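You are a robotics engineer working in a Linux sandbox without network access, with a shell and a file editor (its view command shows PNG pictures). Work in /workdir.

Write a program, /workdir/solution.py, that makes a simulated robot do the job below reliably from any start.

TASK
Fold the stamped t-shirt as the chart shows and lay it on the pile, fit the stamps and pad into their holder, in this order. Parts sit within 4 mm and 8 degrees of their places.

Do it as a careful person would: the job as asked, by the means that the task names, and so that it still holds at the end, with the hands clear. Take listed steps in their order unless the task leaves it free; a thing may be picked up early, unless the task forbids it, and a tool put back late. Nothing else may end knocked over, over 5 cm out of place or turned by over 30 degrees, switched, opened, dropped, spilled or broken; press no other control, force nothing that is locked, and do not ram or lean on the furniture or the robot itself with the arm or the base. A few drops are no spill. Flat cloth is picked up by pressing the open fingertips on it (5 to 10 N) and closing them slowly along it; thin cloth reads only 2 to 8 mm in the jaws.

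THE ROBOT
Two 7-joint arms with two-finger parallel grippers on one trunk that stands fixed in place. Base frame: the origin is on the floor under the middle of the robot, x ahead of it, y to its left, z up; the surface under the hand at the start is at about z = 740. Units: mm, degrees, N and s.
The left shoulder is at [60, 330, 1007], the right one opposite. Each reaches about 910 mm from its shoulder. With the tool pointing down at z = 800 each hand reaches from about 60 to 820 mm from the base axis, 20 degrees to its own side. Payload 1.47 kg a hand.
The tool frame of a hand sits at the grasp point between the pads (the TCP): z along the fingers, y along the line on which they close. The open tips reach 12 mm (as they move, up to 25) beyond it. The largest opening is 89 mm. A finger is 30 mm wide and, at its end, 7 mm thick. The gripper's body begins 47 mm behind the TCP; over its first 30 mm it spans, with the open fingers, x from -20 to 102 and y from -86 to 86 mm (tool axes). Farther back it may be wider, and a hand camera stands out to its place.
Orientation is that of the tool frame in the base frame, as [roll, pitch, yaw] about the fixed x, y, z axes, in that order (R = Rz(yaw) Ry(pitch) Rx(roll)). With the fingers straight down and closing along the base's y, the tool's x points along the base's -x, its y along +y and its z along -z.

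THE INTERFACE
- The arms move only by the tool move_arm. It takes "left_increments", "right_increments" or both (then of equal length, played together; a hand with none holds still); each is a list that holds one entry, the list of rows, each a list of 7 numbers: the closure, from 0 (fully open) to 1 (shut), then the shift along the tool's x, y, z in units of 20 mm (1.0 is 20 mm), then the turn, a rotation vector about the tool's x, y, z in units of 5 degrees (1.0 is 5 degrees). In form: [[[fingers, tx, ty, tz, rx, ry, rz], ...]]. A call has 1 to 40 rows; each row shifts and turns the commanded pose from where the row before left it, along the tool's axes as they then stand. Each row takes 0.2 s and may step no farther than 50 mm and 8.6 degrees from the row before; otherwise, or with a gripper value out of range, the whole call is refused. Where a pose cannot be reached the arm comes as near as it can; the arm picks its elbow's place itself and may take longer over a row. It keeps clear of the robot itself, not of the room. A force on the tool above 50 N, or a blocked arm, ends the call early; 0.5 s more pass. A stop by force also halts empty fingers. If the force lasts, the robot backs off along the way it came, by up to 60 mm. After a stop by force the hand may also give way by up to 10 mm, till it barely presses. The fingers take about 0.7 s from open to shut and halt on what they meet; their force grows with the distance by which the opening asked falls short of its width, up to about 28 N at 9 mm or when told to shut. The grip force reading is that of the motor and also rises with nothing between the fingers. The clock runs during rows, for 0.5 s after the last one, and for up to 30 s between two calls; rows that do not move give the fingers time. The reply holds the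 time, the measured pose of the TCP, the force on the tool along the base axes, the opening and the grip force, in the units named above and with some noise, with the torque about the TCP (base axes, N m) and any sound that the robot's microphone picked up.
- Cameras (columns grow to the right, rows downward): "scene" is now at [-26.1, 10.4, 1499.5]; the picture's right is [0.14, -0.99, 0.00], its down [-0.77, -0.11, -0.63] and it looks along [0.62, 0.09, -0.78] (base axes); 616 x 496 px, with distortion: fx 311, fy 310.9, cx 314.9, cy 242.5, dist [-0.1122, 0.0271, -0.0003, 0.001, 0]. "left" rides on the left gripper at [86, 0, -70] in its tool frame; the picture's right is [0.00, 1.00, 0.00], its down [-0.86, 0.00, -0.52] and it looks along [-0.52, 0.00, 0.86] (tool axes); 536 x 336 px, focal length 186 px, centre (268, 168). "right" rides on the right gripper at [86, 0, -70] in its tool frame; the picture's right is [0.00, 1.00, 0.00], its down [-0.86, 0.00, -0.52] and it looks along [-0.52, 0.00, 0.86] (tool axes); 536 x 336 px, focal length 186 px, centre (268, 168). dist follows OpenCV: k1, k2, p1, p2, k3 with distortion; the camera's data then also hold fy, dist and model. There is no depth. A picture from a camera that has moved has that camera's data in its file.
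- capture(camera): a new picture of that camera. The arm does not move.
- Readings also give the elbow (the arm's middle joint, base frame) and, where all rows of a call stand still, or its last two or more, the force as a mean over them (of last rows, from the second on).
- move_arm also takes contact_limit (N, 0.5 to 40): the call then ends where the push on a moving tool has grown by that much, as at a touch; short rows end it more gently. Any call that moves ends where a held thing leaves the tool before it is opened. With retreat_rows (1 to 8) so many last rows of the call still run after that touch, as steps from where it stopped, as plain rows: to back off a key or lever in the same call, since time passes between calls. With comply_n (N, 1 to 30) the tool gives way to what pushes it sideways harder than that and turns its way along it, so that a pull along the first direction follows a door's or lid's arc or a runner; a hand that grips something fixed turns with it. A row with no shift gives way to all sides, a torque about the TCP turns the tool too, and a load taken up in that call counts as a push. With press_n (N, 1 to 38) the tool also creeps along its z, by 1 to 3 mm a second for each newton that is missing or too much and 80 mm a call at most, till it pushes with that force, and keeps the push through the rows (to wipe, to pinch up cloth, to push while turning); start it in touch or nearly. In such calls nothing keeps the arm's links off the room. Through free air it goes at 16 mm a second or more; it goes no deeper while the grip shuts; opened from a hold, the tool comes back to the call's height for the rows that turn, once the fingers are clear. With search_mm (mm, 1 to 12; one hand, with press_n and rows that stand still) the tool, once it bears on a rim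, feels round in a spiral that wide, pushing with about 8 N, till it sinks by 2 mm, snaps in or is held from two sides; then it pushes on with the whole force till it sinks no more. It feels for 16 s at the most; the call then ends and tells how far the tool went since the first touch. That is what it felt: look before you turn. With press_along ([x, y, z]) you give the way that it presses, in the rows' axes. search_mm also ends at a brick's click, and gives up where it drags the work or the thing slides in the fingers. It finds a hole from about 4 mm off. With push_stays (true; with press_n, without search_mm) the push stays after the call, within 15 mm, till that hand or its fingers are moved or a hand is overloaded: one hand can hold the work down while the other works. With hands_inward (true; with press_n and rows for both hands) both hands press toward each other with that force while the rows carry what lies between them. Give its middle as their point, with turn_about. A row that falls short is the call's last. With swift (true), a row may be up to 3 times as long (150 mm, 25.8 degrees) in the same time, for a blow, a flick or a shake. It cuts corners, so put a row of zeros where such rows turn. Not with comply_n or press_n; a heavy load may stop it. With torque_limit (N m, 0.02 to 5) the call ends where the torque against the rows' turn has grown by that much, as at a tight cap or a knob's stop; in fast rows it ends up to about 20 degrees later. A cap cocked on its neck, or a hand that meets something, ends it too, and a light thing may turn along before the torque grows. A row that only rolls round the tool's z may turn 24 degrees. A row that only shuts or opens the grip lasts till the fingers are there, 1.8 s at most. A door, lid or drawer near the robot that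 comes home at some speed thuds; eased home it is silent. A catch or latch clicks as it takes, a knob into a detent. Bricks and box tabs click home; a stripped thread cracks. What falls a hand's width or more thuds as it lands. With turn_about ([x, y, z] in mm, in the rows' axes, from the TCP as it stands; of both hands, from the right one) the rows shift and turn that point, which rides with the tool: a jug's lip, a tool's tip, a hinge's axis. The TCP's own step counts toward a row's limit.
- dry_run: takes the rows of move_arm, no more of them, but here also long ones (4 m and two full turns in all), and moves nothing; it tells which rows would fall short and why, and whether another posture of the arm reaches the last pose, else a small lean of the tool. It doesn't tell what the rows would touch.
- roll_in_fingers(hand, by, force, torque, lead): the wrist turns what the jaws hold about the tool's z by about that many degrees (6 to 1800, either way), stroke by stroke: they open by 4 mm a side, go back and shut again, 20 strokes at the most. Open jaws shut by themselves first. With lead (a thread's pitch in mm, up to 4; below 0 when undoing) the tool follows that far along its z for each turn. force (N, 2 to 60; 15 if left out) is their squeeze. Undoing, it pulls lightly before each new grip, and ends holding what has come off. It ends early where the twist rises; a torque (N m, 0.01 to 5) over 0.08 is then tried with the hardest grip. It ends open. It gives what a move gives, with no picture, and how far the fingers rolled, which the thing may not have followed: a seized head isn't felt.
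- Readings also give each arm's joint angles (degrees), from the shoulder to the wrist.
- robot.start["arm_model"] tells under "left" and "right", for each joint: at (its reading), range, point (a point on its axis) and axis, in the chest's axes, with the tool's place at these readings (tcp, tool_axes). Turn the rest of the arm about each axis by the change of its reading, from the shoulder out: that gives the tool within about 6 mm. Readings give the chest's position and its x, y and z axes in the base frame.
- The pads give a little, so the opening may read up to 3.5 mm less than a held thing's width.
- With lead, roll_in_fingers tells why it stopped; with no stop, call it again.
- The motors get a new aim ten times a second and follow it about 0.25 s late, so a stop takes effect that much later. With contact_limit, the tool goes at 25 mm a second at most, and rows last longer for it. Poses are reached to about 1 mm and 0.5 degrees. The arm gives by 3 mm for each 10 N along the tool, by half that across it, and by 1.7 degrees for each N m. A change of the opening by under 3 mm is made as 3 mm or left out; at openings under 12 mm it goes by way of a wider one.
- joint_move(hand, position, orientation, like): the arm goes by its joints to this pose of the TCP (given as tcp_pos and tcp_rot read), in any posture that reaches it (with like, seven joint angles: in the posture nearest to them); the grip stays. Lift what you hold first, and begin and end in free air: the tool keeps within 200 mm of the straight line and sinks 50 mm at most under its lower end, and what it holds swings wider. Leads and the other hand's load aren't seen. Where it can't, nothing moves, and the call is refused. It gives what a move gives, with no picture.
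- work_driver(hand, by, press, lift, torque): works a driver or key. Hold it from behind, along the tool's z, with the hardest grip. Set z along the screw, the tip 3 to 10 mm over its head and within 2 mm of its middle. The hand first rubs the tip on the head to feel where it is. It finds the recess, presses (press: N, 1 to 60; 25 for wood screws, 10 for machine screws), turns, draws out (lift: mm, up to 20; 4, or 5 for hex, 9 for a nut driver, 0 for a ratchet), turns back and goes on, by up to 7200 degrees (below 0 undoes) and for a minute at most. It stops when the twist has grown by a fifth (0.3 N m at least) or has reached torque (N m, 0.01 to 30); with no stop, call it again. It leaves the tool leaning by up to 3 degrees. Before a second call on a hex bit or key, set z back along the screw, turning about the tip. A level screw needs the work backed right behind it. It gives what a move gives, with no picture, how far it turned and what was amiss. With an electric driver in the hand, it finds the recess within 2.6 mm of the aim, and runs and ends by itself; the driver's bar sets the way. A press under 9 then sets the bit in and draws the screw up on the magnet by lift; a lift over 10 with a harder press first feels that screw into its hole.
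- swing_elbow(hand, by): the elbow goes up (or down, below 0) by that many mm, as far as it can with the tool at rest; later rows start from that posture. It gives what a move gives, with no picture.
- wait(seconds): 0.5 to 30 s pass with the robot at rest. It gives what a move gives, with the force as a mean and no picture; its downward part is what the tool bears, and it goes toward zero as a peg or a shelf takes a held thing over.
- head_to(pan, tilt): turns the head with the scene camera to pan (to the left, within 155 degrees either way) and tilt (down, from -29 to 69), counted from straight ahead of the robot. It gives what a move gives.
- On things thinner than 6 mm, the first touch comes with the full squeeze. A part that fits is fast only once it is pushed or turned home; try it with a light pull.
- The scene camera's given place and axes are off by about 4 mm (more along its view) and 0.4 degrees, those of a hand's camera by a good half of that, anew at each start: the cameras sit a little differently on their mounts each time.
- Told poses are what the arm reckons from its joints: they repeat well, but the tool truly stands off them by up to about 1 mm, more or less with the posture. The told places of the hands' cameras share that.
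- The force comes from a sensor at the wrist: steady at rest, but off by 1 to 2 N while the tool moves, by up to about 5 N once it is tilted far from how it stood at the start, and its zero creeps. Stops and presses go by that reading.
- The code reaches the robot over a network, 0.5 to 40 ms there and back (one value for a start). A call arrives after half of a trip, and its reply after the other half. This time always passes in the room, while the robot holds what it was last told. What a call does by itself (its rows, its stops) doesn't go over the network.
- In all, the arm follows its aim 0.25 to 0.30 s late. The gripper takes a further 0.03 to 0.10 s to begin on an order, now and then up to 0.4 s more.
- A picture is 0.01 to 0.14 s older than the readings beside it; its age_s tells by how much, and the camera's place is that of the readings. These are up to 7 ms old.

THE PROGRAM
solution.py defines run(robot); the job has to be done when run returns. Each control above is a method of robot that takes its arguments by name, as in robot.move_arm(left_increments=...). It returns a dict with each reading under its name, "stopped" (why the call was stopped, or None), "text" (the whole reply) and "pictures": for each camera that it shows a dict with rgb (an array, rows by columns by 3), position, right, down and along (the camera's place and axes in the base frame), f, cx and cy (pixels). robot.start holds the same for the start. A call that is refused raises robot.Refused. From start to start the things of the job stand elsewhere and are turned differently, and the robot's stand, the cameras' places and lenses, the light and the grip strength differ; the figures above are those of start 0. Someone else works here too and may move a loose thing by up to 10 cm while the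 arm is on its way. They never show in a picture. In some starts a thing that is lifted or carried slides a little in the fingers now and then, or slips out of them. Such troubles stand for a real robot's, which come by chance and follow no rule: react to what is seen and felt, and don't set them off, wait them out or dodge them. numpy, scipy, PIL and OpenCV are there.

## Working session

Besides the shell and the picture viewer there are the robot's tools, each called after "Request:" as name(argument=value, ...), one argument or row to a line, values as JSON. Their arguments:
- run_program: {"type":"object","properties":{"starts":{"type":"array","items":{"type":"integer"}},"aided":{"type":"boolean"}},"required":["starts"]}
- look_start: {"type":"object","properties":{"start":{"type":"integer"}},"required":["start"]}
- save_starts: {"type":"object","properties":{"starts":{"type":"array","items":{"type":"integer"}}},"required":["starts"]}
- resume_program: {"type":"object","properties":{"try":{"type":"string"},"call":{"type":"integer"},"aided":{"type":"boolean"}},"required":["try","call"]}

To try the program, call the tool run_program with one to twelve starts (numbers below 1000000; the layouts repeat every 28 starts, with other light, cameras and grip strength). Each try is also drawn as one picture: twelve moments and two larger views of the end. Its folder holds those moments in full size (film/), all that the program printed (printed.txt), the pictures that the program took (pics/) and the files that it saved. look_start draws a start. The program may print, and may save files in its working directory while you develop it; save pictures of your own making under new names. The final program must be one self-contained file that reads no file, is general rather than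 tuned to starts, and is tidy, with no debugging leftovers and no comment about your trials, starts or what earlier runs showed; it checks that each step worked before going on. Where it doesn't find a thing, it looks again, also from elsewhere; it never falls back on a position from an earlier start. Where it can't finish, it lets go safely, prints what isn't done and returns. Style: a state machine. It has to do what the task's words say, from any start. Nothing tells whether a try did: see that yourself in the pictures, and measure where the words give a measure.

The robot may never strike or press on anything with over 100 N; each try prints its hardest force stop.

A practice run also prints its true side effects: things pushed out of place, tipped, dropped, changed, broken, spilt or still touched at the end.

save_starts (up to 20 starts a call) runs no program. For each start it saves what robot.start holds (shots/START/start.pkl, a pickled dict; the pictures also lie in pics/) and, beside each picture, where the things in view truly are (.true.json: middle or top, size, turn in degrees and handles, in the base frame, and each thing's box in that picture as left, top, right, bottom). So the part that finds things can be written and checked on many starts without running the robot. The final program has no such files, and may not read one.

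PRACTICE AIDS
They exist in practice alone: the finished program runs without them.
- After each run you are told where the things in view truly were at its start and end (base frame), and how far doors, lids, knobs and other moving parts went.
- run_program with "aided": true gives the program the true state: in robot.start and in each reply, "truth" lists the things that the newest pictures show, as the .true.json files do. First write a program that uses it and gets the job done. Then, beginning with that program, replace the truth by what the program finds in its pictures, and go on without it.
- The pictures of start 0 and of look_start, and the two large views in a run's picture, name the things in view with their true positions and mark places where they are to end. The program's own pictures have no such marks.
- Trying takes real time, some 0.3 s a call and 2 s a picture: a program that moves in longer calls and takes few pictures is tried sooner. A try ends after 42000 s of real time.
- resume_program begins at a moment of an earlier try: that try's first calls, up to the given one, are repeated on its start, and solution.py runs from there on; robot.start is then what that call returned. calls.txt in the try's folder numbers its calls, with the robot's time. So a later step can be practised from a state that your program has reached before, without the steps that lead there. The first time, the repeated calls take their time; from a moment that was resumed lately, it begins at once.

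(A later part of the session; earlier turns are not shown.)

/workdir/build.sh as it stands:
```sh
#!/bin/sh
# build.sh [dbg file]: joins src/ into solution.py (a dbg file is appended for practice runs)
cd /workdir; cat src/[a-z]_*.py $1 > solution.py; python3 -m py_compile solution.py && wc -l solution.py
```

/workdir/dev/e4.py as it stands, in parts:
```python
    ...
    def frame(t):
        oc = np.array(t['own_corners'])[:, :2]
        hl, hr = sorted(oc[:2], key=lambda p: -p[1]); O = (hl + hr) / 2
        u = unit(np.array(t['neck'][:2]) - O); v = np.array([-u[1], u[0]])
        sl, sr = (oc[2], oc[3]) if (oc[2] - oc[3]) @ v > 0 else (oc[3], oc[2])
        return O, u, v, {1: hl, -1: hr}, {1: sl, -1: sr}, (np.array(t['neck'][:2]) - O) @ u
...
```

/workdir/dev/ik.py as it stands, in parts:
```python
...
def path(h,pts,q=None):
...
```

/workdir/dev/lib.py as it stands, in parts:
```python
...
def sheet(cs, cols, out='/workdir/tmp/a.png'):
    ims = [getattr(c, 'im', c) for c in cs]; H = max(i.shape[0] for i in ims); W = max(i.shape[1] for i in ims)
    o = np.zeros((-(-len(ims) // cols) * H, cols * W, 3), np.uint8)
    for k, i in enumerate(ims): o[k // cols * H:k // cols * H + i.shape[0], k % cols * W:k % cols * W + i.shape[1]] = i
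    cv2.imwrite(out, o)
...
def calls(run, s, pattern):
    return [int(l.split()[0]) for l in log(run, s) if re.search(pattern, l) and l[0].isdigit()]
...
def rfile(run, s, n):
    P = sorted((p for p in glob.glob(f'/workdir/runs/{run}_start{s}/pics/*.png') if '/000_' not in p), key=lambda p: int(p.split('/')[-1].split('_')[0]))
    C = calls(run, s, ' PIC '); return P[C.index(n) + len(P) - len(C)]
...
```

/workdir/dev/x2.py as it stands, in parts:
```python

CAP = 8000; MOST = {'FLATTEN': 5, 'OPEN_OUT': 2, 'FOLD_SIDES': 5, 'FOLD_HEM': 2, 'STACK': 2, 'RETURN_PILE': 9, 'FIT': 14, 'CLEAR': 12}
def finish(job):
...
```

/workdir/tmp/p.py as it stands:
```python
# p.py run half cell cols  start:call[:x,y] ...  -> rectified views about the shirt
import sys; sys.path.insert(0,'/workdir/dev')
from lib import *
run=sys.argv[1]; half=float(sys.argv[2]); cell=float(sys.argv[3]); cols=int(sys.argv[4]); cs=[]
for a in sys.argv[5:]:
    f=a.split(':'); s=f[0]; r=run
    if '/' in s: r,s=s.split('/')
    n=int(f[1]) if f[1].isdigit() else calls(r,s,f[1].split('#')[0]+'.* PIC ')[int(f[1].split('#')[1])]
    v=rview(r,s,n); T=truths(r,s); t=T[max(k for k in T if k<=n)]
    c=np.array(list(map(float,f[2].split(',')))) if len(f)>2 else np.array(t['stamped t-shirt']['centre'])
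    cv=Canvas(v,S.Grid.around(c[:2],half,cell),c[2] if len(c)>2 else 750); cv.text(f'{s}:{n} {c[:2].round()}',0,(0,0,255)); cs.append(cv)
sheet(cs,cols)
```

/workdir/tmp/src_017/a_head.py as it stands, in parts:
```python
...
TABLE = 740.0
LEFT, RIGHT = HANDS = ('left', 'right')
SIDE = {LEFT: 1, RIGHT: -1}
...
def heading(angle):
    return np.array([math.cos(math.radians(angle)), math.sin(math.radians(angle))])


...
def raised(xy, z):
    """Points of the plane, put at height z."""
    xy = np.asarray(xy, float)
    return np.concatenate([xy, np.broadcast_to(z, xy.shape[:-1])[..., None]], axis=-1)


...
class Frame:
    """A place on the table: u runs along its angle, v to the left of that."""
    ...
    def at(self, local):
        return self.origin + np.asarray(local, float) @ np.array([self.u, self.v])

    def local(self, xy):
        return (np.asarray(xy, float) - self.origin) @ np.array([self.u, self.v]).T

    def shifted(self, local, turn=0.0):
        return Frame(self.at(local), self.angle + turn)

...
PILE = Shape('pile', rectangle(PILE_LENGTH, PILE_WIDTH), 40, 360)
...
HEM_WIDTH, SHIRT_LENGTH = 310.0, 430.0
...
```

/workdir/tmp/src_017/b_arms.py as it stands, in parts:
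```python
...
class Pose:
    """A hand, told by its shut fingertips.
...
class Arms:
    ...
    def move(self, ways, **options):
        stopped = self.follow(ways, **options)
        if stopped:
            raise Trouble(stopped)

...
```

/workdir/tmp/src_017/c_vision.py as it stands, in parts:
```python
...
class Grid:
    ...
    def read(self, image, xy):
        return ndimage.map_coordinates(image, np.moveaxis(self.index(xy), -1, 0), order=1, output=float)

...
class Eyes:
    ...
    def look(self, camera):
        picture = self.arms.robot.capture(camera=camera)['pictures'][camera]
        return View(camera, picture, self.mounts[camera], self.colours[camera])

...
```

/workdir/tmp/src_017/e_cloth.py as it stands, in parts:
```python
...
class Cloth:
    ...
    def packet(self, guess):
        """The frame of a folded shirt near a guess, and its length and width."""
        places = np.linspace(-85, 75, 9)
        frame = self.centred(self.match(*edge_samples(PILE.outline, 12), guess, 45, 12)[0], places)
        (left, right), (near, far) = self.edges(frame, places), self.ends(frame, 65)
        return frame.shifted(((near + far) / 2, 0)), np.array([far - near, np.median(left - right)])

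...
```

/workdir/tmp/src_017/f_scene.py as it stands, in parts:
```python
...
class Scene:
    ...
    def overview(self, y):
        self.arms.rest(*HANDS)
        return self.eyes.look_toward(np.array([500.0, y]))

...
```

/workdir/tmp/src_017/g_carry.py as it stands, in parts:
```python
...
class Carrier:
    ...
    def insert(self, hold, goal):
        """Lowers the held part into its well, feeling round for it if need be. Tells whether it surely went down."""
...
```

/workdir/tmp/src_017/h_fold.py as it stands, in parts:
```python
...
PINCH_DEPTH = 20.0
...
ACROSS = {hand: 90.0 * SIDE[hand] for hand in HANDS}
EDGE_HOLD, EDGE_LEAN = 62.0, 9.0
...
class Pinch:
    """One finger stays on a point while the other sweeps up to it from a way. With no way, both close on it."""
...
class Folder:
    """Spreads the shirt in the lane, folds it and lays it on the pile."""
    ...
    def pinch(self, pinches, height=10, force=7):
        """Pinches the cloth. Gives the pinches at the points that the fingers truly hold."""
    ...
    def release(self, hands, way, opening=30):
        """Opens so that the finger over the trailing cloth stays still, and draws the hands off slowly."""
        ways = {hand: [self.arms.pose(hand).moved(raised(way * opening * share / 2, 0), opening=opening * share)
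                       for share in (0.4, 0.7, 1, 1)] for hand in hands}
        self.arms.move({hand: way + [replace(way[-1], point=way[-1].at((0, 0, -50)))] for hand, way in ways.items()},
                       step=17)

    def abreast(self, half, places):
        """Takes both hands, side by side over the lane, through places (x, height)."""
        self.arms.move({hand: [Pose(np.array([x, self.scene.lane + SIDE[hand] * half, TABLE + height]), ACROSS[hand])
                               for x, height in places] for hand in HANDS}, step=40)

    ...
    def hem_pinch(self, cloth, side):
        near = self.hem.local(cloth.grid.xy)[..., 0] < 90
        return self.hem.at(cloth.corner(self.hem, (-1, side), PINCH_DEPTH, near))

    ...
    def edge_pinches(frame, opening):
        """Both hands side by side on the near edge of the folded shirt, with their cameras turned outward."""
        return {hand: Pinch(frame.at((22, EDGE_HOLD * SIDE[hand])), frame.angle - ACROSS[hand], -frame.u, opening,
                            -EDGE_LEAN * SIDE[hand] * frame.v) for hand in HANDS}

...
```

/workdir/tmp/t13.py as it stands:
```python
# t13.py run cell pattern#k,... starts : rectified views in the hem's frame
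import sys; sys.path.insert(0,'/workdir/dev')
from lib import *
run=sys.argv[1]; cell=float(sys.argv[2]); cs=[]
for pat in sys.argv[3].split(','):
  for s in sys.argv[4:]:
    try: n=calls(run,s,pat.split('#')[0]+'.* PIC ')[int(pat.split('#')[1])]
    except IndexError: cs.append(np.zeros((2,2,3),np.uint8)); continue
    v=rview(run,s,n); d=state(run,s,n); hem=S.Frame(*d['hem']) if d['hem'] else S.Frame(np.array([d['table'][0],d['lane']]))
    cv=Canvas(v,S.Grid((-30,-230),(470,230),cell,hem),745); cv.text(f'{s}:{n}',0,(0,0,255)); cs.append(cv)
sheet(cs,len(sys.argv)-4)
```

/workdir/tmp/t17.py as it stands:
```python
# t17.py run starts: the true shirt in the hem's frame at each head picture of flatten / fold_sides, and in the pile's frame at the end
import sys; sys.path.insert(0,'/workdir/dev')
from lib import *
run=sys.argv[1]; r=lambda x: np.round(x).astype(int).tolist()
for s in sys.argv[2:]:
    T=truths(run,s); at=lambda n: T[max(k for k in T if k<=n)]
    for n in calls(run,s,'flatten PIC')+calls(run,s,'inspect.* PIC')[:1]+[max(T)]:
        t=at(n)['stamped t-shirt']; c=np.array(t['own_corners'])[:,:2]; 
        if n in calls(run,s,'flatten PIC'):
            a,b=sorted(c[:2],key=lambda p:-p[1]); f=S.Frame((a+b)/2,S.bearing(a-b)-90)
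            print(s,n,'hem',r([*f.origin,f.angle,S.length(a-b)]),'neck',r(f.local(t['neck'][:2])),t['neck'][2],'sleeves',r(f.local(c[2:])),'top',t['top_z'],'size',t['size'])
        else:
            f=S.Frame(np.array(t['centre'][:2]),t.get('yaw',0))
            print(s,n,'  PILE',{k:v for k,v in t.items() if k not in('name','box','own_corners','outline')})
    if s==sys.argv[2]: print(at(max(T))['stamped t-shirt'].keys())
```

View /workdir/tmp/a.png

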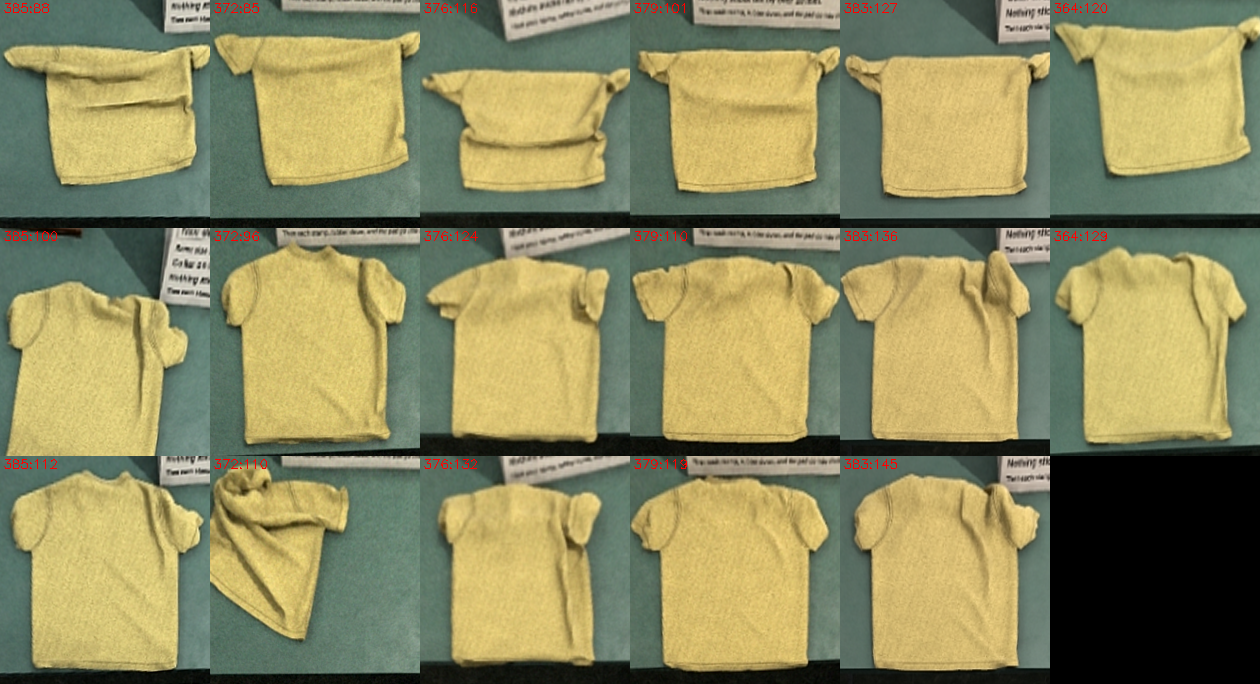

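```bash
cd /workdir && sed -i "s/,'size',t\['size'\])/)/" tmp/t17.py && python3 tmp/t17.py 017 385 367 371 379 387 364 383 373 391 372 376 | cut -c1-250
```

```text
385 88 hem [302, 5, 11, 279] neck [183, 3] 742.0 sleeves [[296, 204], [201, -196]] top 781.0
385 100 hem [210, 57, 2, 298] neck [384, -29] 747.0 sleeves [[314, 163], [324, -194]] top 784.0
385 112 hem [204, 50, -2, 305] neck [412, -3] 744.0 sleeves [[316, 185], [325, -192]] top 771.0
385 162   PILE {'centre': [434.0, -176.0, 795.0], 'corners': [[333.0, -290.0, 786.0], [533.0, -251.0, 794.0], [553.0, -96.0, 793.0], [342.0, -70.0, 794.0]], 'top_z': 817.0, 'lies_open': 0.3, 'neck': [324.0, -149.0, 777.0]}
385 227   PILE {'centre': [390.0, -518.0, 794.0], 'corners': [[253.0, -559.0, 795.0], [446.0, -647.0, 795.0], [515.0, -439.0, 774.0], [331.0, -411.0, 787.0]], 'top_z': 817.0, 'lies_open': 0.3, 'neck': [486.0, -577.0, 774.0]}
dict_keys(['name', 'centre', 'corners', 'top_z', 'own_corners', 'lies_open', 'neck'])
367 111 hem [508, -58, 7, 304] neck [228, 15] 742.0 sleeves [[335, 226], [270, -175]] top 772.0
367 122 hem [402, 0, 0, 309] neck [383, 2] 743.0 sleeves [[311, 211], [323, -177]] top 777.0
367 173   PILE {'centre': [502.0, -195.0, 795.0], 'corners': [[390.0, -90.0, 765.0], [438.0, -304.0, 789.0], [616.0, -261.0, 791.0], [594.0, -119.0, 792.0]], 'top_z': 827.0, 'lies_open': 0.3, 'neck': [389.0, -235.0, 785.0]}
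367 318   PILE {'centre': [592.0, -649.0, 794.0], 'corners': [[468.0, -603.0, 793.0], [515.0, -741.0, 794.0], [708.0, -745.0, 748.0], [632.0, -529.0, 788.0]], 'top_z': 821.0, 'lies_open': 0.3, 'neck': [694.0, -591.0, 777.0]}
371 152 hem [448, -220, 2, 307] neck [200, 17] 742.0 sleeves [[306, 240], [266, -183]] top 771.0
371 162 hem [374, -185, -1, 300] neck [369, 25] 742.0 sleeves [[350, 189], [327, -176]] top 777.0
371 209   PILE {'centre': [465.0, -391.0, 797.0], 'corners': [[360.0, -459.0, 790.0], [558.0, -484.0, 798.0], [578.0, -332.0, 796.0], [365.0, -286.0, 775.0]], 'top_z': 825.0, 'lies_open': 0.26, 'neck': [345.0, -369.0, 786.0]}
371 375   PILE {'centre': [518.0, -938.0, 797.0], 'corners': [[393.0, -966.0, 797.0], [586.0, -1066.0, 773.0], [636.0, -901.0, 789.0], [452.0, -823.0, 798.0]], 'top_z': 824.0, 'lies_open': 0.27, 'neck': [628.0, -991.0, 783.0]}
379 101 hem [316, -30, 5, 300] neck [180, -8] 742.0 sleeves [[285, 202], [240, -194]] top 775.0
379 110 hem [247, -2, 0, 312] neck [374, -7] 742.0 sleeves [[343, 214], [304, -205]] top 782.0
379 119 hem [244, -2, -1, 304] neck [408, -2] 744.0 sleeves [[316, 225], [303, -166]] top 767.0
379 168   PILE {'centre': [441.0, -228.0, 795.0], 'corners': [[323.0, -149.0, 775.0], [355.0, -330.0, 796.0], [550.0, -286.0, 795.0], [545.0, -142.0, 787.0]], 'top_z': 825.0, 'lies_open': 0.29, 'neck': [325.0, -210.0, 772.0]}
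379 319   PILE {'centre': [478.0, -535.0, 795.0], 'corners': [[354.0, -536.0, 797.0], [429.0, -661.0, 789.0], [620.0, -546.0, 773.0], [503.0, -402.0, 791.0]], 'top_z': 824.0, 'lies_open': 0.29, 'neck': [588.0, -494.0, 769.0]}
387 83 hem [319, -119, 9, 314] neck [206, 8] 742.0 sleeves [[350, 220], [263, -191]] top 775.0
387 94 hem [294, -57, -1, 310] neck [384, -3] 742.0 sleeves [[323, 221], [322, -194]] top 775.0
387 141   PILE {'centre': [419.0, -288.0, 791.0], 'corners': [[319.0, -403.0, 770.0], [521.0, -367.0, 799.0], [542.0, -211.0, 797.0], [343.0, -166.0, 785.0]], 'top_z': 812.0, 'lies_open': 0.32, 'neck': [311.0, -253.0, 767.0]}
387 199   PILE {'centre': [395.0, -488.0, 790.0], 'corners': [[262.0, -545.0, 798.0], [451.0, -620.0, 786.0], [507.0, -394.0, 757.0], [308.0, -393.0, 802.0]], 'top_z': 811.0, 'lies_open': 0.32, 'neck': [493.0, -540.0, 767.0]}
364 120 hem [456, -44, 9, 311] neck [187, 6] 742.0 sleeves [[333, 219], [248, -197]] top 777.0
364 129 hem [365, 13, 0, 314] neck [384, 0] 742.0 sleeves [[320, 204], [291, -140]] top 774.0
364 178   PILE {'centre': [470.0, -205.0, 794.0], 'corners': [[363.0, -104.0, 780.0], [354.0, -285.0, 786.0], [570.0, -281.0, 799.0], [568.0, -114.0, 797.0]], 'top_z': 816.0, 'lies_open': 0.3, 'neck': [348.0, -201.0, 783.0]}
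364 336   PILE {'centre': [525.0, -393.0, 794.0], 'corners': [[404.0, -450.0, 798.0], [596.0, -523.0, 780.0], [660.0, -352.0, 785.0], [453.0, -289.0, 800.0]], 'top_z': 816.0, 'lies_open': 0.3, 'neck': [640.0, -435.0, 782.0]}
383 127 hem [404, -23, 2, 310] neck [167, -11] 742.0 sleeves [[276, 215], [255, -192]] top 775.0
383 136 hem [350, -3, -1, 318] neck [360, 0] 747.0 sleeves [[341, 221], [324, -133]] top 794.0
383 145 hem [349, -2, 0, 314] neck [403, -2] 746.0 sleeves [[300, 187], [328, -184]] top 780.0
383 196   PILE {'centre': [470.0, -208.0, 796.0], 'corners': [[360.0, -293.0, 781.0], [570.0, -290.0, 793.0], [574.0, -134.0, 801.0], [367.0, -109.0, 780.0]], 'top_z': 815.0, 'lies_open': 0.28, 'neck': [358.0, -197.0, 770.0]}
383 329   PILE {'centre': [498.0, -631.0, 795.0], 'corners': [[395.0, -555.0, 805.0], [396.0, -710.0, 797.0], [608.0, -722.0, 778.0], [601.0, -538.0, 779.0]], 'top_z': 815.0, 'lies_open': 0.28, 'neck': [610.0, -634.0, 767.0]}
373 99 hem [424, -88, 6, 294] neck [195, -6] 742.0 sleeves [[311, 205], [258, -202]] top 775.0
373 108 hem [324, -59, -1, 312] neck [415, -8] 742.0 sleeves [[309, 191], [313, -178]] top 773.0
373 154   PILE {'centre': [444.0, -281.0, 795.0], 'corners': [[336.0, -196.0, 792.0], [339.0, -369.0, 785.0], [557.0, -352.0, 793.0], [535.0, -189.0, 797.0]], 'top_z': 814.0, 'lies_open': 0.28, 'neck': [325.0, -282.0, 780.0]}
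373 788   PILE {'centre': [521.0, -566.0, 795.0], 'corners': [[388.0, -554.0, 793.0], [484.0, -691.0, 797.0], [656.0, -591.0, 792.0], [574.0, -440.0, 784.0]], 'top_z': 815.0, 'lies_open': 0.28, 'neck': [627.0, -511.0, 780.0]}
391 142 hem [485, -50, -2, 302] neck [127, -22] 746.0 sleeves [[220, 216], [229, -195]] top 779.0
391 151 hem [364, -61, 2, 306] neck [401, 4] 747.0 sleeves [[309, 216], [339, -186]] top 775.0
391 200   PILE {'centre': [464.0, -267.0, 795.0], 'corners': [[349.0, -176.0, 779.0], [362.0, -372.0, 784.0], [566.0, -342.0, 793.0], [566.0, -178.0, 790.0]], 'top_z': 814.0, 'lies_open': 0.29, 'neck': [344.0, -266.0, 777.0]}
391 436   PILE {'centre': [695.0, -817.0, 795.0], 'corners': [[583.0, -756.0, 794.0], [608.0, -922.0, 792.0], [821.0, -893.0, 778.0], [782.0, -699.0, 784.0]], 'top_z': 814.0, 'lies_open': 0.29, 'neck': [814.0, -802.0, 775.0]}
372 85 hem [297, -58, 10, 297] neck [205, 11] 742.0 sleeves [[326, 210], [239, -194]] top 776.0
372 96 hem [224, 0, 0, 307] neck [411, -10] 743.0 sleeves [[301, 187], [328, -188]] top 787.0
372 110 hem [356, 150, -34, 303] neck [168, 101] 744.0 sleeves [[240, 100], [309, -38]] top 803.0
372 129 hem [458, 124, -48, 273] neck [129, -244] 742.0 sleeves [[-94, -135], [351, -154]] top 783.0
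372 131   PILE {'centre': [462.0, -7.0, 749.0], 'corners': [[289.0, 123.0, 751.0], [317.0, -104.0, 742.0], [578.0, -240.0, 750.0], [570.0, 219.0, 755.0]], 'top_z': 783.0, 'lies_open': 0.59, 'neck': [363.0, -135.0, 742.0]}
376 116 hem [308, -22, 3, 307] neck [129, -8] 742.0 sleeves [[218, 224], [209, -181]] top 792.0
376 124 hem [236, 0, -1, 307] neck [360, -4] 742.0 sleeves [[308, 218], [347, -124]] top 775.0
376 132 hem [240, 2, -1, 299] neck [354, 6] 742.0 sleeves [[293, 184], [356, -111]] top 780.0
376 140 hem [234, 2, 0, 298] neck [358, 11] 742.0 sleeves [[295, 179], [357, -119]] top 779.0
376 148 hem [236, 2, -1, 295] neck [353, 8] 742.0 sleeves [[293, 185], [359, -120]] top 778.0
376 157   PILE {'centre': [448.0, 3.0, 748.0], 'corners': [[232.0, 148.0, 735.0], [236.0, -152.0, 751.0], [566.0, -176.0, 753.0], [588.0, 185.0, 747.0]], 'top_z': 774.0, 'lies_open': 0.8, 'neck': [614.0, 1.0, 744.0]}
```

```bash
cd /workdir
cat dev/mkresume.py; grep -n '^== \(STACK\|FOLD_HEM\|FLATTEN\)' runs/017_start387/log.txt runs/017_start371/log.txt; grep -h 'survey (' runs/017_start*/log.txt | cut -c1-110; sed -n '130,133p' runs/017_start387/calls.txt | cut -c1-150; ls runs/017_start387
```

```text
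# mkresume.py run:start:call[:statecall] ... -> tmp/resume.py (states keyed by robot time)
import sys, zlib, base64
out={}
for a in sys.argv[1:]:
    f=a.split(':'); d=f'/workdir/runs/{f[0]}_start{f[1]}/'
    t=float([l for l in open(d+'calls.txt') if l.split()[0]==f[2]][0].split()[1])
    out[t]=base64.b64encode(zlib.compress(open(d+f'state_{f[-1]}.pkl','rb').read(),9)).decode()
open('/workdir/tmp/resume.py','w').write('\nRESUME = %r\n'%out); print({k:len(v) for k,v in out.items()})
runs/017_start387/log.txt:109:== FLATTEN call 81 t 137
runs/017_start387/log.txt:123:== FLATTEN call 92 t 168
runs/017_start387/log.txt:149:== FOLD_HEM call 112 t 209
runs/017_start387/log.txt:172:== STACK call 129 t 251
runs/017_start371/log.txt:198:== FLATTEN call 149 t 262
runs/017_start371/log.txt:211:== FLATTEN call 159 t 286
runs/017_start371/log.txt:238:== FOLD_HEM call 180 t 335
runs/017_start371/log.txt:261:== STACK call 197 t 375
  .. survey ([348, 596, 499, 10], 'holder(730.4,252.4,-21.5)', 'pile(531.0,-400.2,-19.9)', ['hexagon(568.9,123
  .. survey ([404, 464, 499, 0], 'holder(706.3,223.9,90.5)', 'pile(576.4,-650.2,17.2)', ['ink(565.2,191.6,-17.
  .. survey ([300, 156, 560, -79], 'holder(677.8,-210.6,82.0)', 'pile(484.8,-963.1,-4.3)', ['ink(485.4,-73.3,-
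  .. survey ([352, 52, 560, -183], 'holder(721.4,-263.7,-62.8)', 'pile(527.4,-938.7,-21.8)', ['square(637.9,-8
  .. survey ([204, 540, 458, 0], 'holder(535.0,186.6,-7.1)', 'pile(533.4,-524.8,-26.4)', ['hexagon(522.4,335.6
  .. survey ([308, 560, 490, -60], 'holder(700.4,127.2,4.2)', 'pile(523.8,-552.8,30.9)', ['round(527.5,99.9,-7
  .. survey ([244, 500, 377, 0], 'holder(623.9,176.6,183.4)', 'pile(448.8,-540.4,14.5)', ['ink(415.8,205.2,-0.
  .. survey ([248, 496, 423, 0], 'holder(507.3,52.3,-15.7)', 'pile(478.8,-536.6,33.1)', ['round(309.6,79.5,3.4
  .. survey ([356, 400, 414, 0], 'holder(628.2,191.5,143.5)', 'pile(491.5,-635.1,0.0)', ['square(477.7,243.9,2
  .. survey ([204, 556, 430, 50], 'holder(538.0,179.2,40.1)', 'pile(416.2,-533.2,-19.7)', ['square(348.9,185.3
  .. survey ([300, 548, 409, -60], 'holder(653.7,148.5,-83.8)', 'pile(590.8,-523.3,-9.2)', ['ink(560.2,333.1,1
  .. survey ([348, 256, 468, -60], 'holder(705.7,-67.2,121.3)', 'pile(697.9,-816.1,11.7)', ['square(509.4,-112
130 252.8 s move_arm
131 252.9 s capture
132 257.0 s move_arm
133 258.1 s move_arm
calls.txt
film
film.png
log.txt
pics
printed.txt
solution.py
state_0.pkl
state_100.pkl
state_108.pkl
state_112.pkl
state_119.pkl
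state_127.pkl
state_129.pkl
state_138.pkl
state_141.pkl
state_147.pkl
state_156.pkl
state_165.pkl
state_170.pkl
state_175.pkl
state_180.pkl
state_185.pkl
state_190.pkl
state_195.pkl
state_28.pkl
state_40.pkl
state_52.pkl
state_64.pkl
state_81.pkl
state_92.pkl
state_94.pkl
truth.jsonl
```

```bash
cd /workdir && python3 dev/mkresume.py 017:387:129 017:371:149 && cat > dev/x3.py <<'EOF'

STOP = ('RETURN_PILE', 'FOLD_SIDES', 'OPEN_OUT'); MOST = {'STACK': 1, 'FLATTEN': 1}
def finish(job):
    job.scene.overview(job.scene.lane)
def snap(self, *cams):
    for c in cams: self.eyes.look(c)
def stack(self, packet_length):
    spine, pile = self.packet.shifted((-packet_length / 2, 0)), self.scene.pile.frame
    pinches = self.pinch(self.edge_pinches(spine, 46), height=22, force=8)
    asides = {hand: spine.local(pinch.point)[1] for hand, pinch in pinches.items()}
    def sweep(frame, places, step):
        self.arms.move({hand: [Pose(raised(frame.at((along, asides[hand])), TABLE + height), frame.angle - ACROSS[hand], -EDGE_LEAN * SIDE[hand] * frame.v) for along, height in places] for hand in HANDS}, step=step)
        snap(self, 'scene', LEFT, RIGHT)
    edge, hang = Frame(pile.at((packet_length / 2, 0)), pile.angle + 180), PILE.height + packet_length
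    sweep(spine, [(20, 60), (26, 180)], 30)
    sweep(spine, [(30, hang + 12)], 30)
    sweep(edge, [(-45, hang + 20), (-45, hang - 25)], 30)
    sweep(edge, [(60, hang - 65)], 25)
    sweep(edge, [(150, PILE.height + 70)], 25)
    sweep(edge, [(packet_length - 10, PILE.height + 14)], 25)
    self.release(HANDS, edge.u, 36)
Folder.stack = stack
def flatten(self, cloth):
    hem, front = self.hem, self.scene.table.front
    self.pinch({hand: Pinch(self.hem_pinch(cloth, SIDE[hand]) + 5 * hem.u, hem.angle + ACROSS[hand], -hem.u) for hand in HANDS})
    far = min(self.room - 15, 795, front + 433)
    for places in ([(front + 170, 160), (front + 300, 450)], [(front + 300, 490), (730, 490), (far, 470)], [(far - 10, 435)], [(far - 110, 385)], [(far - 475, 20), (far - 490, 12)]):
        self.abreast(HEM_WIDTH / 2 - PINCH_DEPTH, places); snap(self, 'scene')
    self.release(HANDS, heading(180))
Folder.flatten = flatten
EOF
./build.sh "dev/log.py tmp/resume.py dev/x3.py"
```

```text
{251.0: 4312, 261.8: 4384}
2067 solution.py
```

Request:
resume_program(
  try="017_start387",
  call=129,
  aided=true,
)

```text
start 387: the program ran to its end; ended at 283 s after 37 calls; force stops 0; side effects: shirt pile was pushed out of place; picture: runs/018_start387/film.png
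truly, at the start (base frame, mm): stamped t-shirt middle [532.0, -147.0, 766.0], its own corners (two of the hem, then the upper outer ends) [[550.0, -153.0, 741.0], [513.0, -98.0, 741.0], [489.0, -63.0, 745.0], [602.0, -217.0, 741.0]], the middle of its top edge [525.0, -33.0, 741.0], 24% lying open; stamp holder middle [653.0, 149.0, 748.0], turned -84.0 degrees; round fabric stamp middle [352.0, 239.0, 754.0], turned -125.0 degrees; square fabric stamp middle [460.0, 49.0, 754.0], turned 136.0 degrees; hexagon fabric stamp middle [499.0, 460.0, 754.0], turned -24.0 degrees; oblong fabric stamp middle [428.0, 151.0, 754.0], turned -65.0 degrees; fabric ink pad middle [558.0, 333.0, 751.0], turned -170.0 degrees; folding chart middle [802.0, -181.0, 873.0], turned -87.0 degrees
truly, at the end (base frame, mm): stamped t-shirt middle [421.0, -287.0, 792.0], its own corners (two of the hem, then the upper outer ends) [[339.0, -378.0, 742.0], [354.0, -219.0, 794.0], [373.0, -302.0, 787.0], [339.0, -348.0, 793.0]], the middle of its top edge [312.0, -247.0, 768.0], 32% lying open; stamp holder middle [724.0, 295.0, 748.0], turned 0.0 degrees; round fabric stamp middle [352.0, 239.0, 754.0], turned -125.0 degrees; square fabric stamp middle [468.0, 265.0, 754.0], turned 137.0 degrees; hexagon fabric stamp middle [499.0, 460.0, 754.0], turned -24.0 degrees; oblong fabric stamp middle [405.0, 312.0, 754.0], turned -65.0 degrees; fabric ink pad middle [558.0, 333.0, 751.0], turned -170.0 degrees
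```

Request:
resume_program(
  try="017_start371",
  call=149,
  aided=true,
)

```text
start 371: the program ran to its end; ended at 295 s after 21 calls; force stops 0; side effects: none; picture: runs/019_start371/film.png
truly, at the start (base frame, mm): stamped t-shirt middle [654.0, -648.0, 766.0], its own corners (two of the hem, then the upper outer ends) [[672.0, -650.0, 741.0], [624.0, -604.0, 741.0], [593.0, -575.0, 745.0], [737.0, -701.0, 741.0]], the middle of its top edge [622.0, -538.0, 741.0], 24% lying open; stamp holder middle [720.0, -264.0, 748.0], turned -63.0 degrees; round fabric stamp middle [409.0, -103.0, 754.0], turned -83.0 degrees; square fabric stamp middle [636.0, -87.0, 754.0], turned 157.0 degrees; hexagon fabric stamp middle [442.0, -432.0, 754.0], turned 74.0 degrees; oblong fabric stamp middle [478.0, -217.0, 754.0], turned 99.0 degrees; fabric ink pad middle [597.0, -465.0, 751.0], turned 0.0 degrees
truly, at the end (base frame, mm): stamped t-shirt middle [509.0, -179.0, 739.0], its own corners (two of the hem, then the upper outer ends) [[338.0, -334.0, 675.0], [335.0, -27.0, 676.0], [581.0, 17.0, 741.0], [609.0, -384.0, 742.0]], the middle of its top edge [702.0, -176.0, 742.0], 82% lying open; stamp holder middle [645.0, 169.0, 748.0], turned 0.0 degrees; round fabric stamp middle [372.0, 231.0, 754.0], turned -82.0 degrees; square fabric stamp middle [483.0, 135.0, 754.0], turned 157.0 degrees; hexagon fabric stamp middle [436.0, 199.0, 754.0], turned 164.0 degrees; oblong fabric stamp middle [388.0, 122.0, 754.0], turned 99.0 degrees; fabric ink pad middle [500.0, 279.0, 751.0], turned 90.0 degrees; folded t-shirt middle [526.0, -942.0, 771.0], turned -113.0 degrees; folded t-shirt middle [535.0, -937.0, 750.0], turned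 -115.0 degrees
```

```bash
cd /workdir; ls -ld --time-style=full-iso runs/018* runs/019* runs/01[89]*/solution.py | cut -c30-
```

```text
96 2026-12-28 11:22:21.821297853 +0000 runs/018_start387
27 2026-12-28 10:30:51.590089091 +0000 runs/018_start387/solution.py
96 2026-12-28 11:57:51.085399645 +0000 runs/019_start371
27 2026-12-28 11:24:17.434958975 +0000 runs/019_start371/solution.py
```

```bash
cd /workdir && cat > tmp/raw.py <<'EOF'
# raw.py run start cols scale crop(x0,y0,x1,y1|-) pattern : raw pictures of calls that match
import sys; sys.path.insert(0,'/workdir/dev')
from lib import *
run,s,cols,k,crop=sys.argv[1:6]; ims=[]
for pat in sys.argv[6:]:
  for n in (calls(run,s,pat) if not pat.isdigit() else [int(pat)]):
    im=cv2.imread(rfile(run,s,n))
    if crop!='-': a=list(map(int,crop.split(','))); im=im[a[1]:a[3],a[0]:a[2]]
    im=cv2.resize(im,None,fx=float(k),fy=float(k),interpolation=cv2.INTER_CUBIC); im=np.uint8(np.clip(im*(235/np.percentile(im,99.5)),0,255)); cv2.putText(im,str(n),(3,14),0,0.5,(0,0,255),1); ims.append(im)
sheet(ims,int(cols))
EOF
python3 tmp/raw.py 018 387 3 0.8 - 'snap.*PIC left' 'snap.*PIC right'; cp tmp/a.png tmp/b.png; python3 tmp/raw.py 018 387 3 1.4 180,60,480,330 'snap.*PIC scene'; grep PIC runs/019_start371/log.txt | cut -c1-220
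```

```text
4 look_toward<overview<flatten PIC scene [[453, -374, 742], [442, -67, 751], [745, 30, 746], [720, -394, 749]] neck [647, -196, 742] top 771.0
9 snap<flatten<flatten PIC scene [[652, -334, 1184], [652, -31, 1181], [646, 1, 836], [665, -366, 851]] neck [648, -179, 776] top 1199.0
11 snap<flatten<flatten PIC scene [[786, -334, 1207], [787, -30, 1205], [824, -37, 861], [802, -348, 872]] neck [823, -165, 805] top 1227.0
13 snap<flatten<flatten PIC scene [[775, -334, 1172], [776, -30, 1169], [800, -33, 824], [782, -353, 838]] neck [792, -170, 767] top 1190.0
15 snap<flatten<flatten PIC scene [[675, -335, 1122], [674, -29, 1122], [641, -23, 773], [634, -349, 789]] neck [707, -177, 742] top 1139.0
17 snap<flatten<flatten PIC scene [[294, -333, 748], [294, -31, 754], [581, 17, 741], [609, -384, 743]] neck [702, -176, 742] top 774.0
21 look_toward<overview<finish PIC scene [[338, -334, 675], [335, -27, 676], [581, 17, 741], [609, -384, 742]] neck [702, -176, 742] top 774.0
```

View /workdir/tmp/a.png

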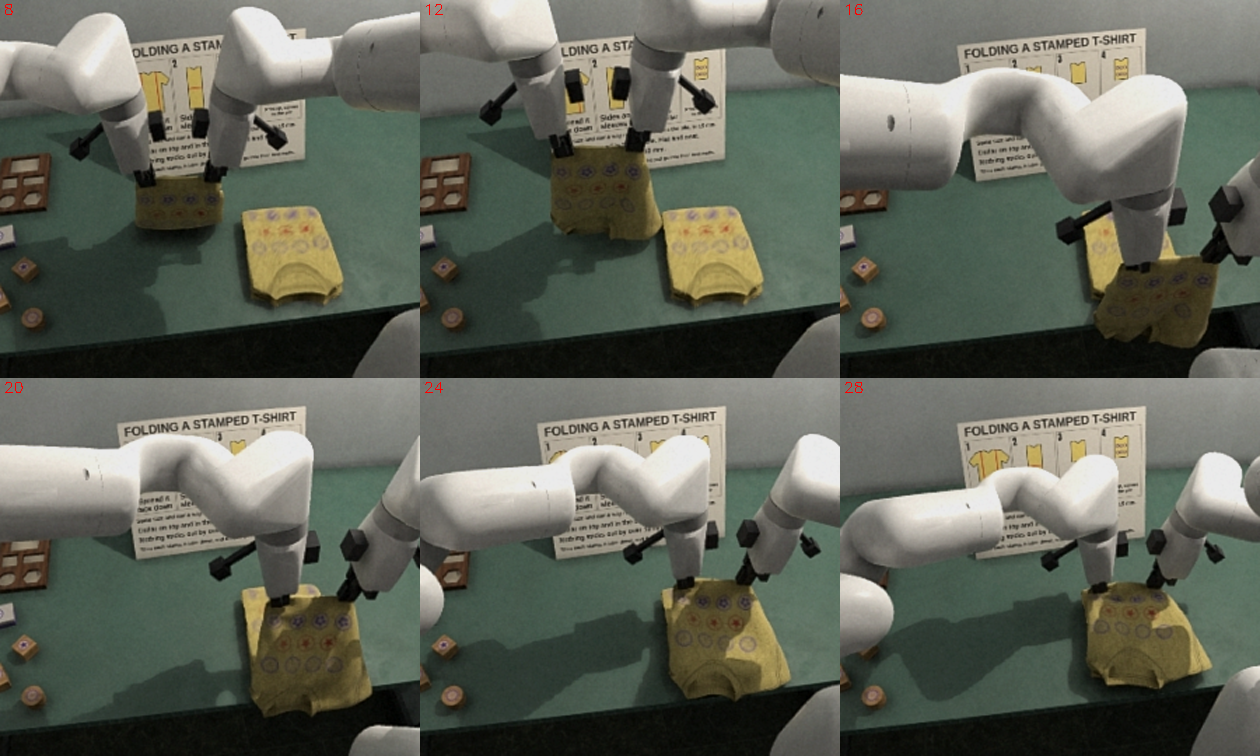

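View /workdir/tmp/b.png

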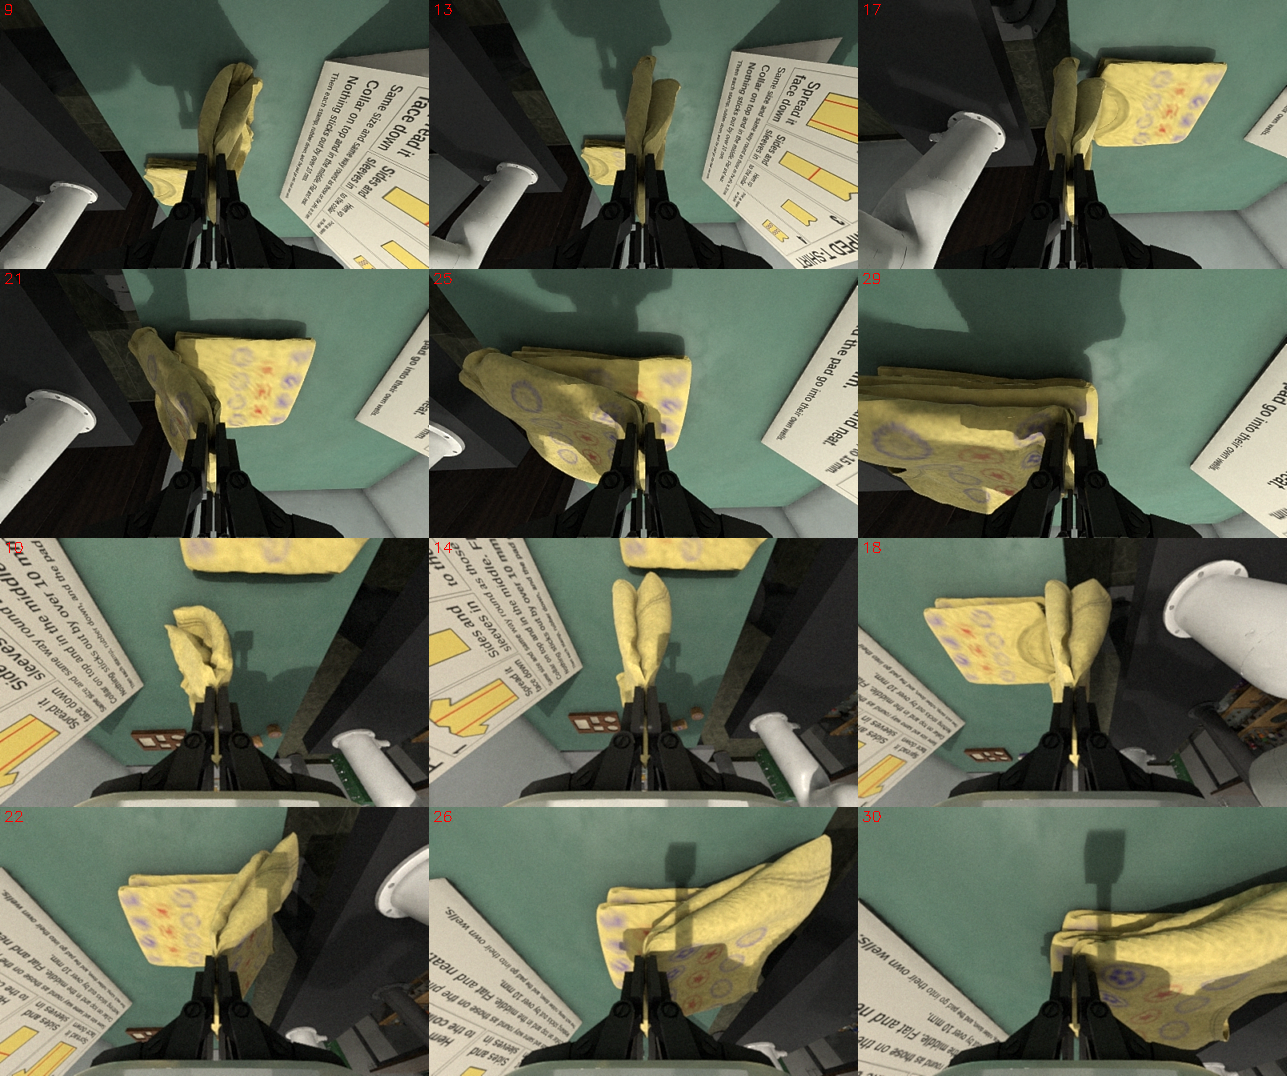

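```bash
cd /workdir && python3 tmp/t13.py 017 1.75 'fold_sides#2,<stack#0' 364 383 373 391 && cp tmp/a.png tmp/b.png && python3 tmp/p.py 019 280 1.75 1 371:21:540,-180,745 && python3 -c "
import cv2,numpy as np
a=cv2.imread('tmp/a.png');b=cv2.imread('tmp/b.png');o=np.zeros((b.shape[0],a.shape[1]+b.shape[1],3),np.uint8);o[:,:b.shape[1]]=b;o[:a.shape[0],b.shape[1]:]=a;cv2.imwrite('tmp/a.png',o)"; grep -h 'pinch<stack<stack 10' runs/017_start*/log.txt | sed -E 's/j\[[^]]*\]//g' | cut -c1-150
```

```text
171 pinch<stack<stack 10 t305 R3654 l[583, 78, 773]  o6.7 F[-2, 0, 8] r[588, -45, 775]  o6.3 F[-2, 1, 8] 
166 pinch<stack<stack 10 t323 R3631 l[621, 70, 772]  o2.4 F[-1, 0, 5] r[626, -54, 774]  o4.5 F[-2, 0, 7] 
202 pinch<stack<stack 10 t386 R4109 l[588, -126, 775]  o5.1 F[-1, 0, 7] r[587, -250, 773]  o6.5 F[-2, 0, 7] 
147 pinch<stack<stack 10 t278 R3455 l[550, 0, 773]  o7.3 F[-2, -1, 7] r[550, -125, 774]  o3.6 F[-2, 1, 8] 
161 pinch<stack<stack 10 t304 R3679 l[466, 44, 774]  o6.1 F[-2, 0, 7] r[466, -81, 772]  o3.4 F[-2, -1, 8] 
189 pinch<stack<stack 10 t364 R4245 l[580, 72, 773]  o4.8 F[-2, 0, 6] r[578, -55, 777]  o5.2 F[-1, 0, 6] 
155 pinch<stack<stack 10 t312 R4059 l[434, 103, 775]  o6.5 F[-2, 0, 6] r[431, -22, 774]  o4.0 F[-3, 0, 8] 
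134 pinch<stack<stack 10 t261 R3455 l[514, -2, 774]  o6.3 F[-2, 0, 8] r[513, -126, 772]  o2.7 F[-2, 0, 7] 
193 pinch<stack<stack 10 t365 R4248 l[582, 4, 773]  o4.3 F[0, 0, 7] r[592, -120, 773]  o3.6 F[-3, 0, 8] 
```

View /workdir/tmp/a.png

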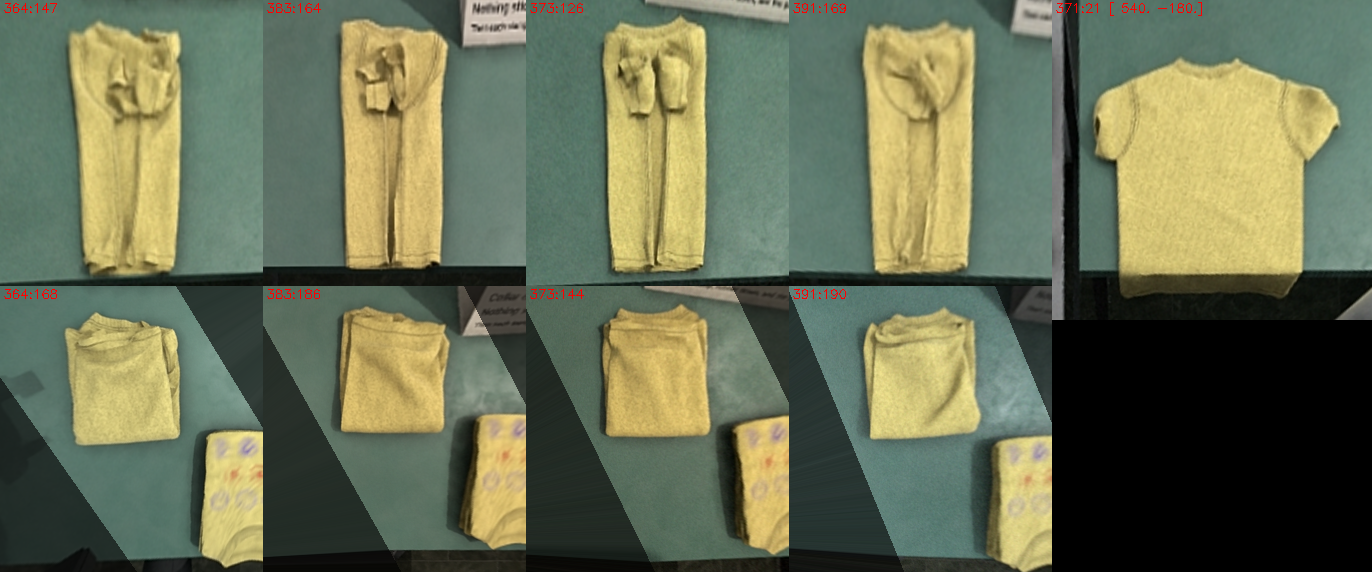

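```bash
cd /workdir
python3 - <<'EOF'
s=open('/workdir/dev/x3.py').read()
s=s.replace("pinches = self.pinch(self.edge_pinches(spine, 46), height=22, force=8)","pinches = self.pinch(self.edge_pinches(spine.shifted((14, 0)), 62), height=22, force=8)")
s=s.replace("        snap(self, 'scene', LEFT, RIGHT)\n","        snap(self, 'scene', RIGHT)\n")
s=s.replace("""    sweep(spine, [(20, 60), (26, 180)], 30)
    sweep(spine, [(30, hang + 12)], 30)""","    sweep(spine, [(30, 60), (30, hang + 4)], 30)")
s=s.replace("""    sweep(edge, [(60, hang - 65)], 25)
    sweep(edge, [(150, PILE.height + 70)], 25)
    sweep(edge, [(packet_length - 10, PILE.height + 14)], 25)""","    sweep(edge, [(60, hang - 65), (150, PILE.height + 70), (packet_length - 22, PILE.height + 14)], 25)")
s=s.replace("self.release(HANDS, edge.u, 36)","self.release(HANDS, edge.u, 44)")
open('/workdir/dev/x3.py','w').write(s)
EOF
./build.sh "dev/log.py tmp/resume.py dev/x3.py"
```

```text
2064 solution.py
```

Request:
resume_program(
  try="017_start387",
  call=129,
  aided=true,
)

```text
start 387: the program ran to its end; ended at 282 s after 22 calls; force stops 0; side effects: shirt pile was pushed out of place; picture: runs/020_start387/film.png
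truly, at the start (base frame, mm): stamped t-shirt middle [532.0, -147.0, 766.0], its own corners (two of the hem, then the upper outer ends) [[550.0, -153.0, 741.0], [513.0, -98.0, 741.0], [489.0, -63.0, 745.0], [602.0, -217.0, 741.0]], the middle of its top edge [525.0, -33.0, 741.0], 24% lying open; stamp holder middle [653.0, 149.0, 748.0], turned -84.0 degrees; round fabric stamp middle [352.0, 239.0, 754.0], turned -125.0 degrees; square fabric stamp middle [460.0, 49.0, 754.0], turned 136.0 degrees; hexagon fabric stamp middle [499.0, 460.0, 754.0], turned -24.0 degrees; oblong fabric stamp middle [428.0, 151.0, 754.0], turned -65.0 degrees; fabric ink pad middle [558.0, 333.0, 751.0], turned -170.0 degrees; folding chart middle [802.0, -181.0, 873.0], turned -87.0 degrees
truly, at the end (base frame, mm): stamped t-shirt middle [441.0, -278.0, 794.0], its own corners (two of the hem, then the upper outer ends) [[362.0, -286.0, 787.0], [361.0, -237.0, 793.0], [393.0, -314.0, 796.0], [406.0, -258.0, 799.0]], the middle of its top edge [319.0, -260.0, 776.0], 27% lying open; stamp holder middle [724.0, 295.0, 748.0], turned 0.0 degrees; round fabric stamp middle [352.0, 239.0, 754.0], turned -125.0 degrees; square fabric stamp middle [468.0, 265.0, 754.0], turned 137.0 degrees; hexagon fabric stamp middle [499.0, 460.0, 754.0], turned -24.0 degrees; oblong fabric stamp middle [405.0, 312.0, 754.0], turned -65.0 degrees; fabric ink pad middle [558.0, 333.0, 751.0], turned -170.0 degrees
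```

```bash
cd /workdir; grep 'pinch<stack.* 10 ' runs/020_start387/log.txt | sed -E 's/j\[[^]]*\]//g'; python3 tmp/raw.py 020 387 3 1.3 150,30,480,300 'snap.*PIC scene' 'snap.*PIC right' 'inspect.*PIC'; python3 tmp/t17.py 020 387 | head -1
```

```text
6 pinch<stack<stack 10 t258 R105 l[530, -2, 774]  o8.4 F[-1, -1, 9] r[524, -126, 773]  o8.0 F[-3, 0, 10] 
387 19   PILE {'centre': [441.0, -278.0, 794.0], 'corners': [[319.0, -356.0, 794.0], [527.0, -369.0, 795.0], [545.0, -207.0, 807.0], [343.0, -184.0, 783.0]], 'top_z': 816.0, 'lies_open': 0.27, 'neck': [319.0, -260.0, 776.0]}
```

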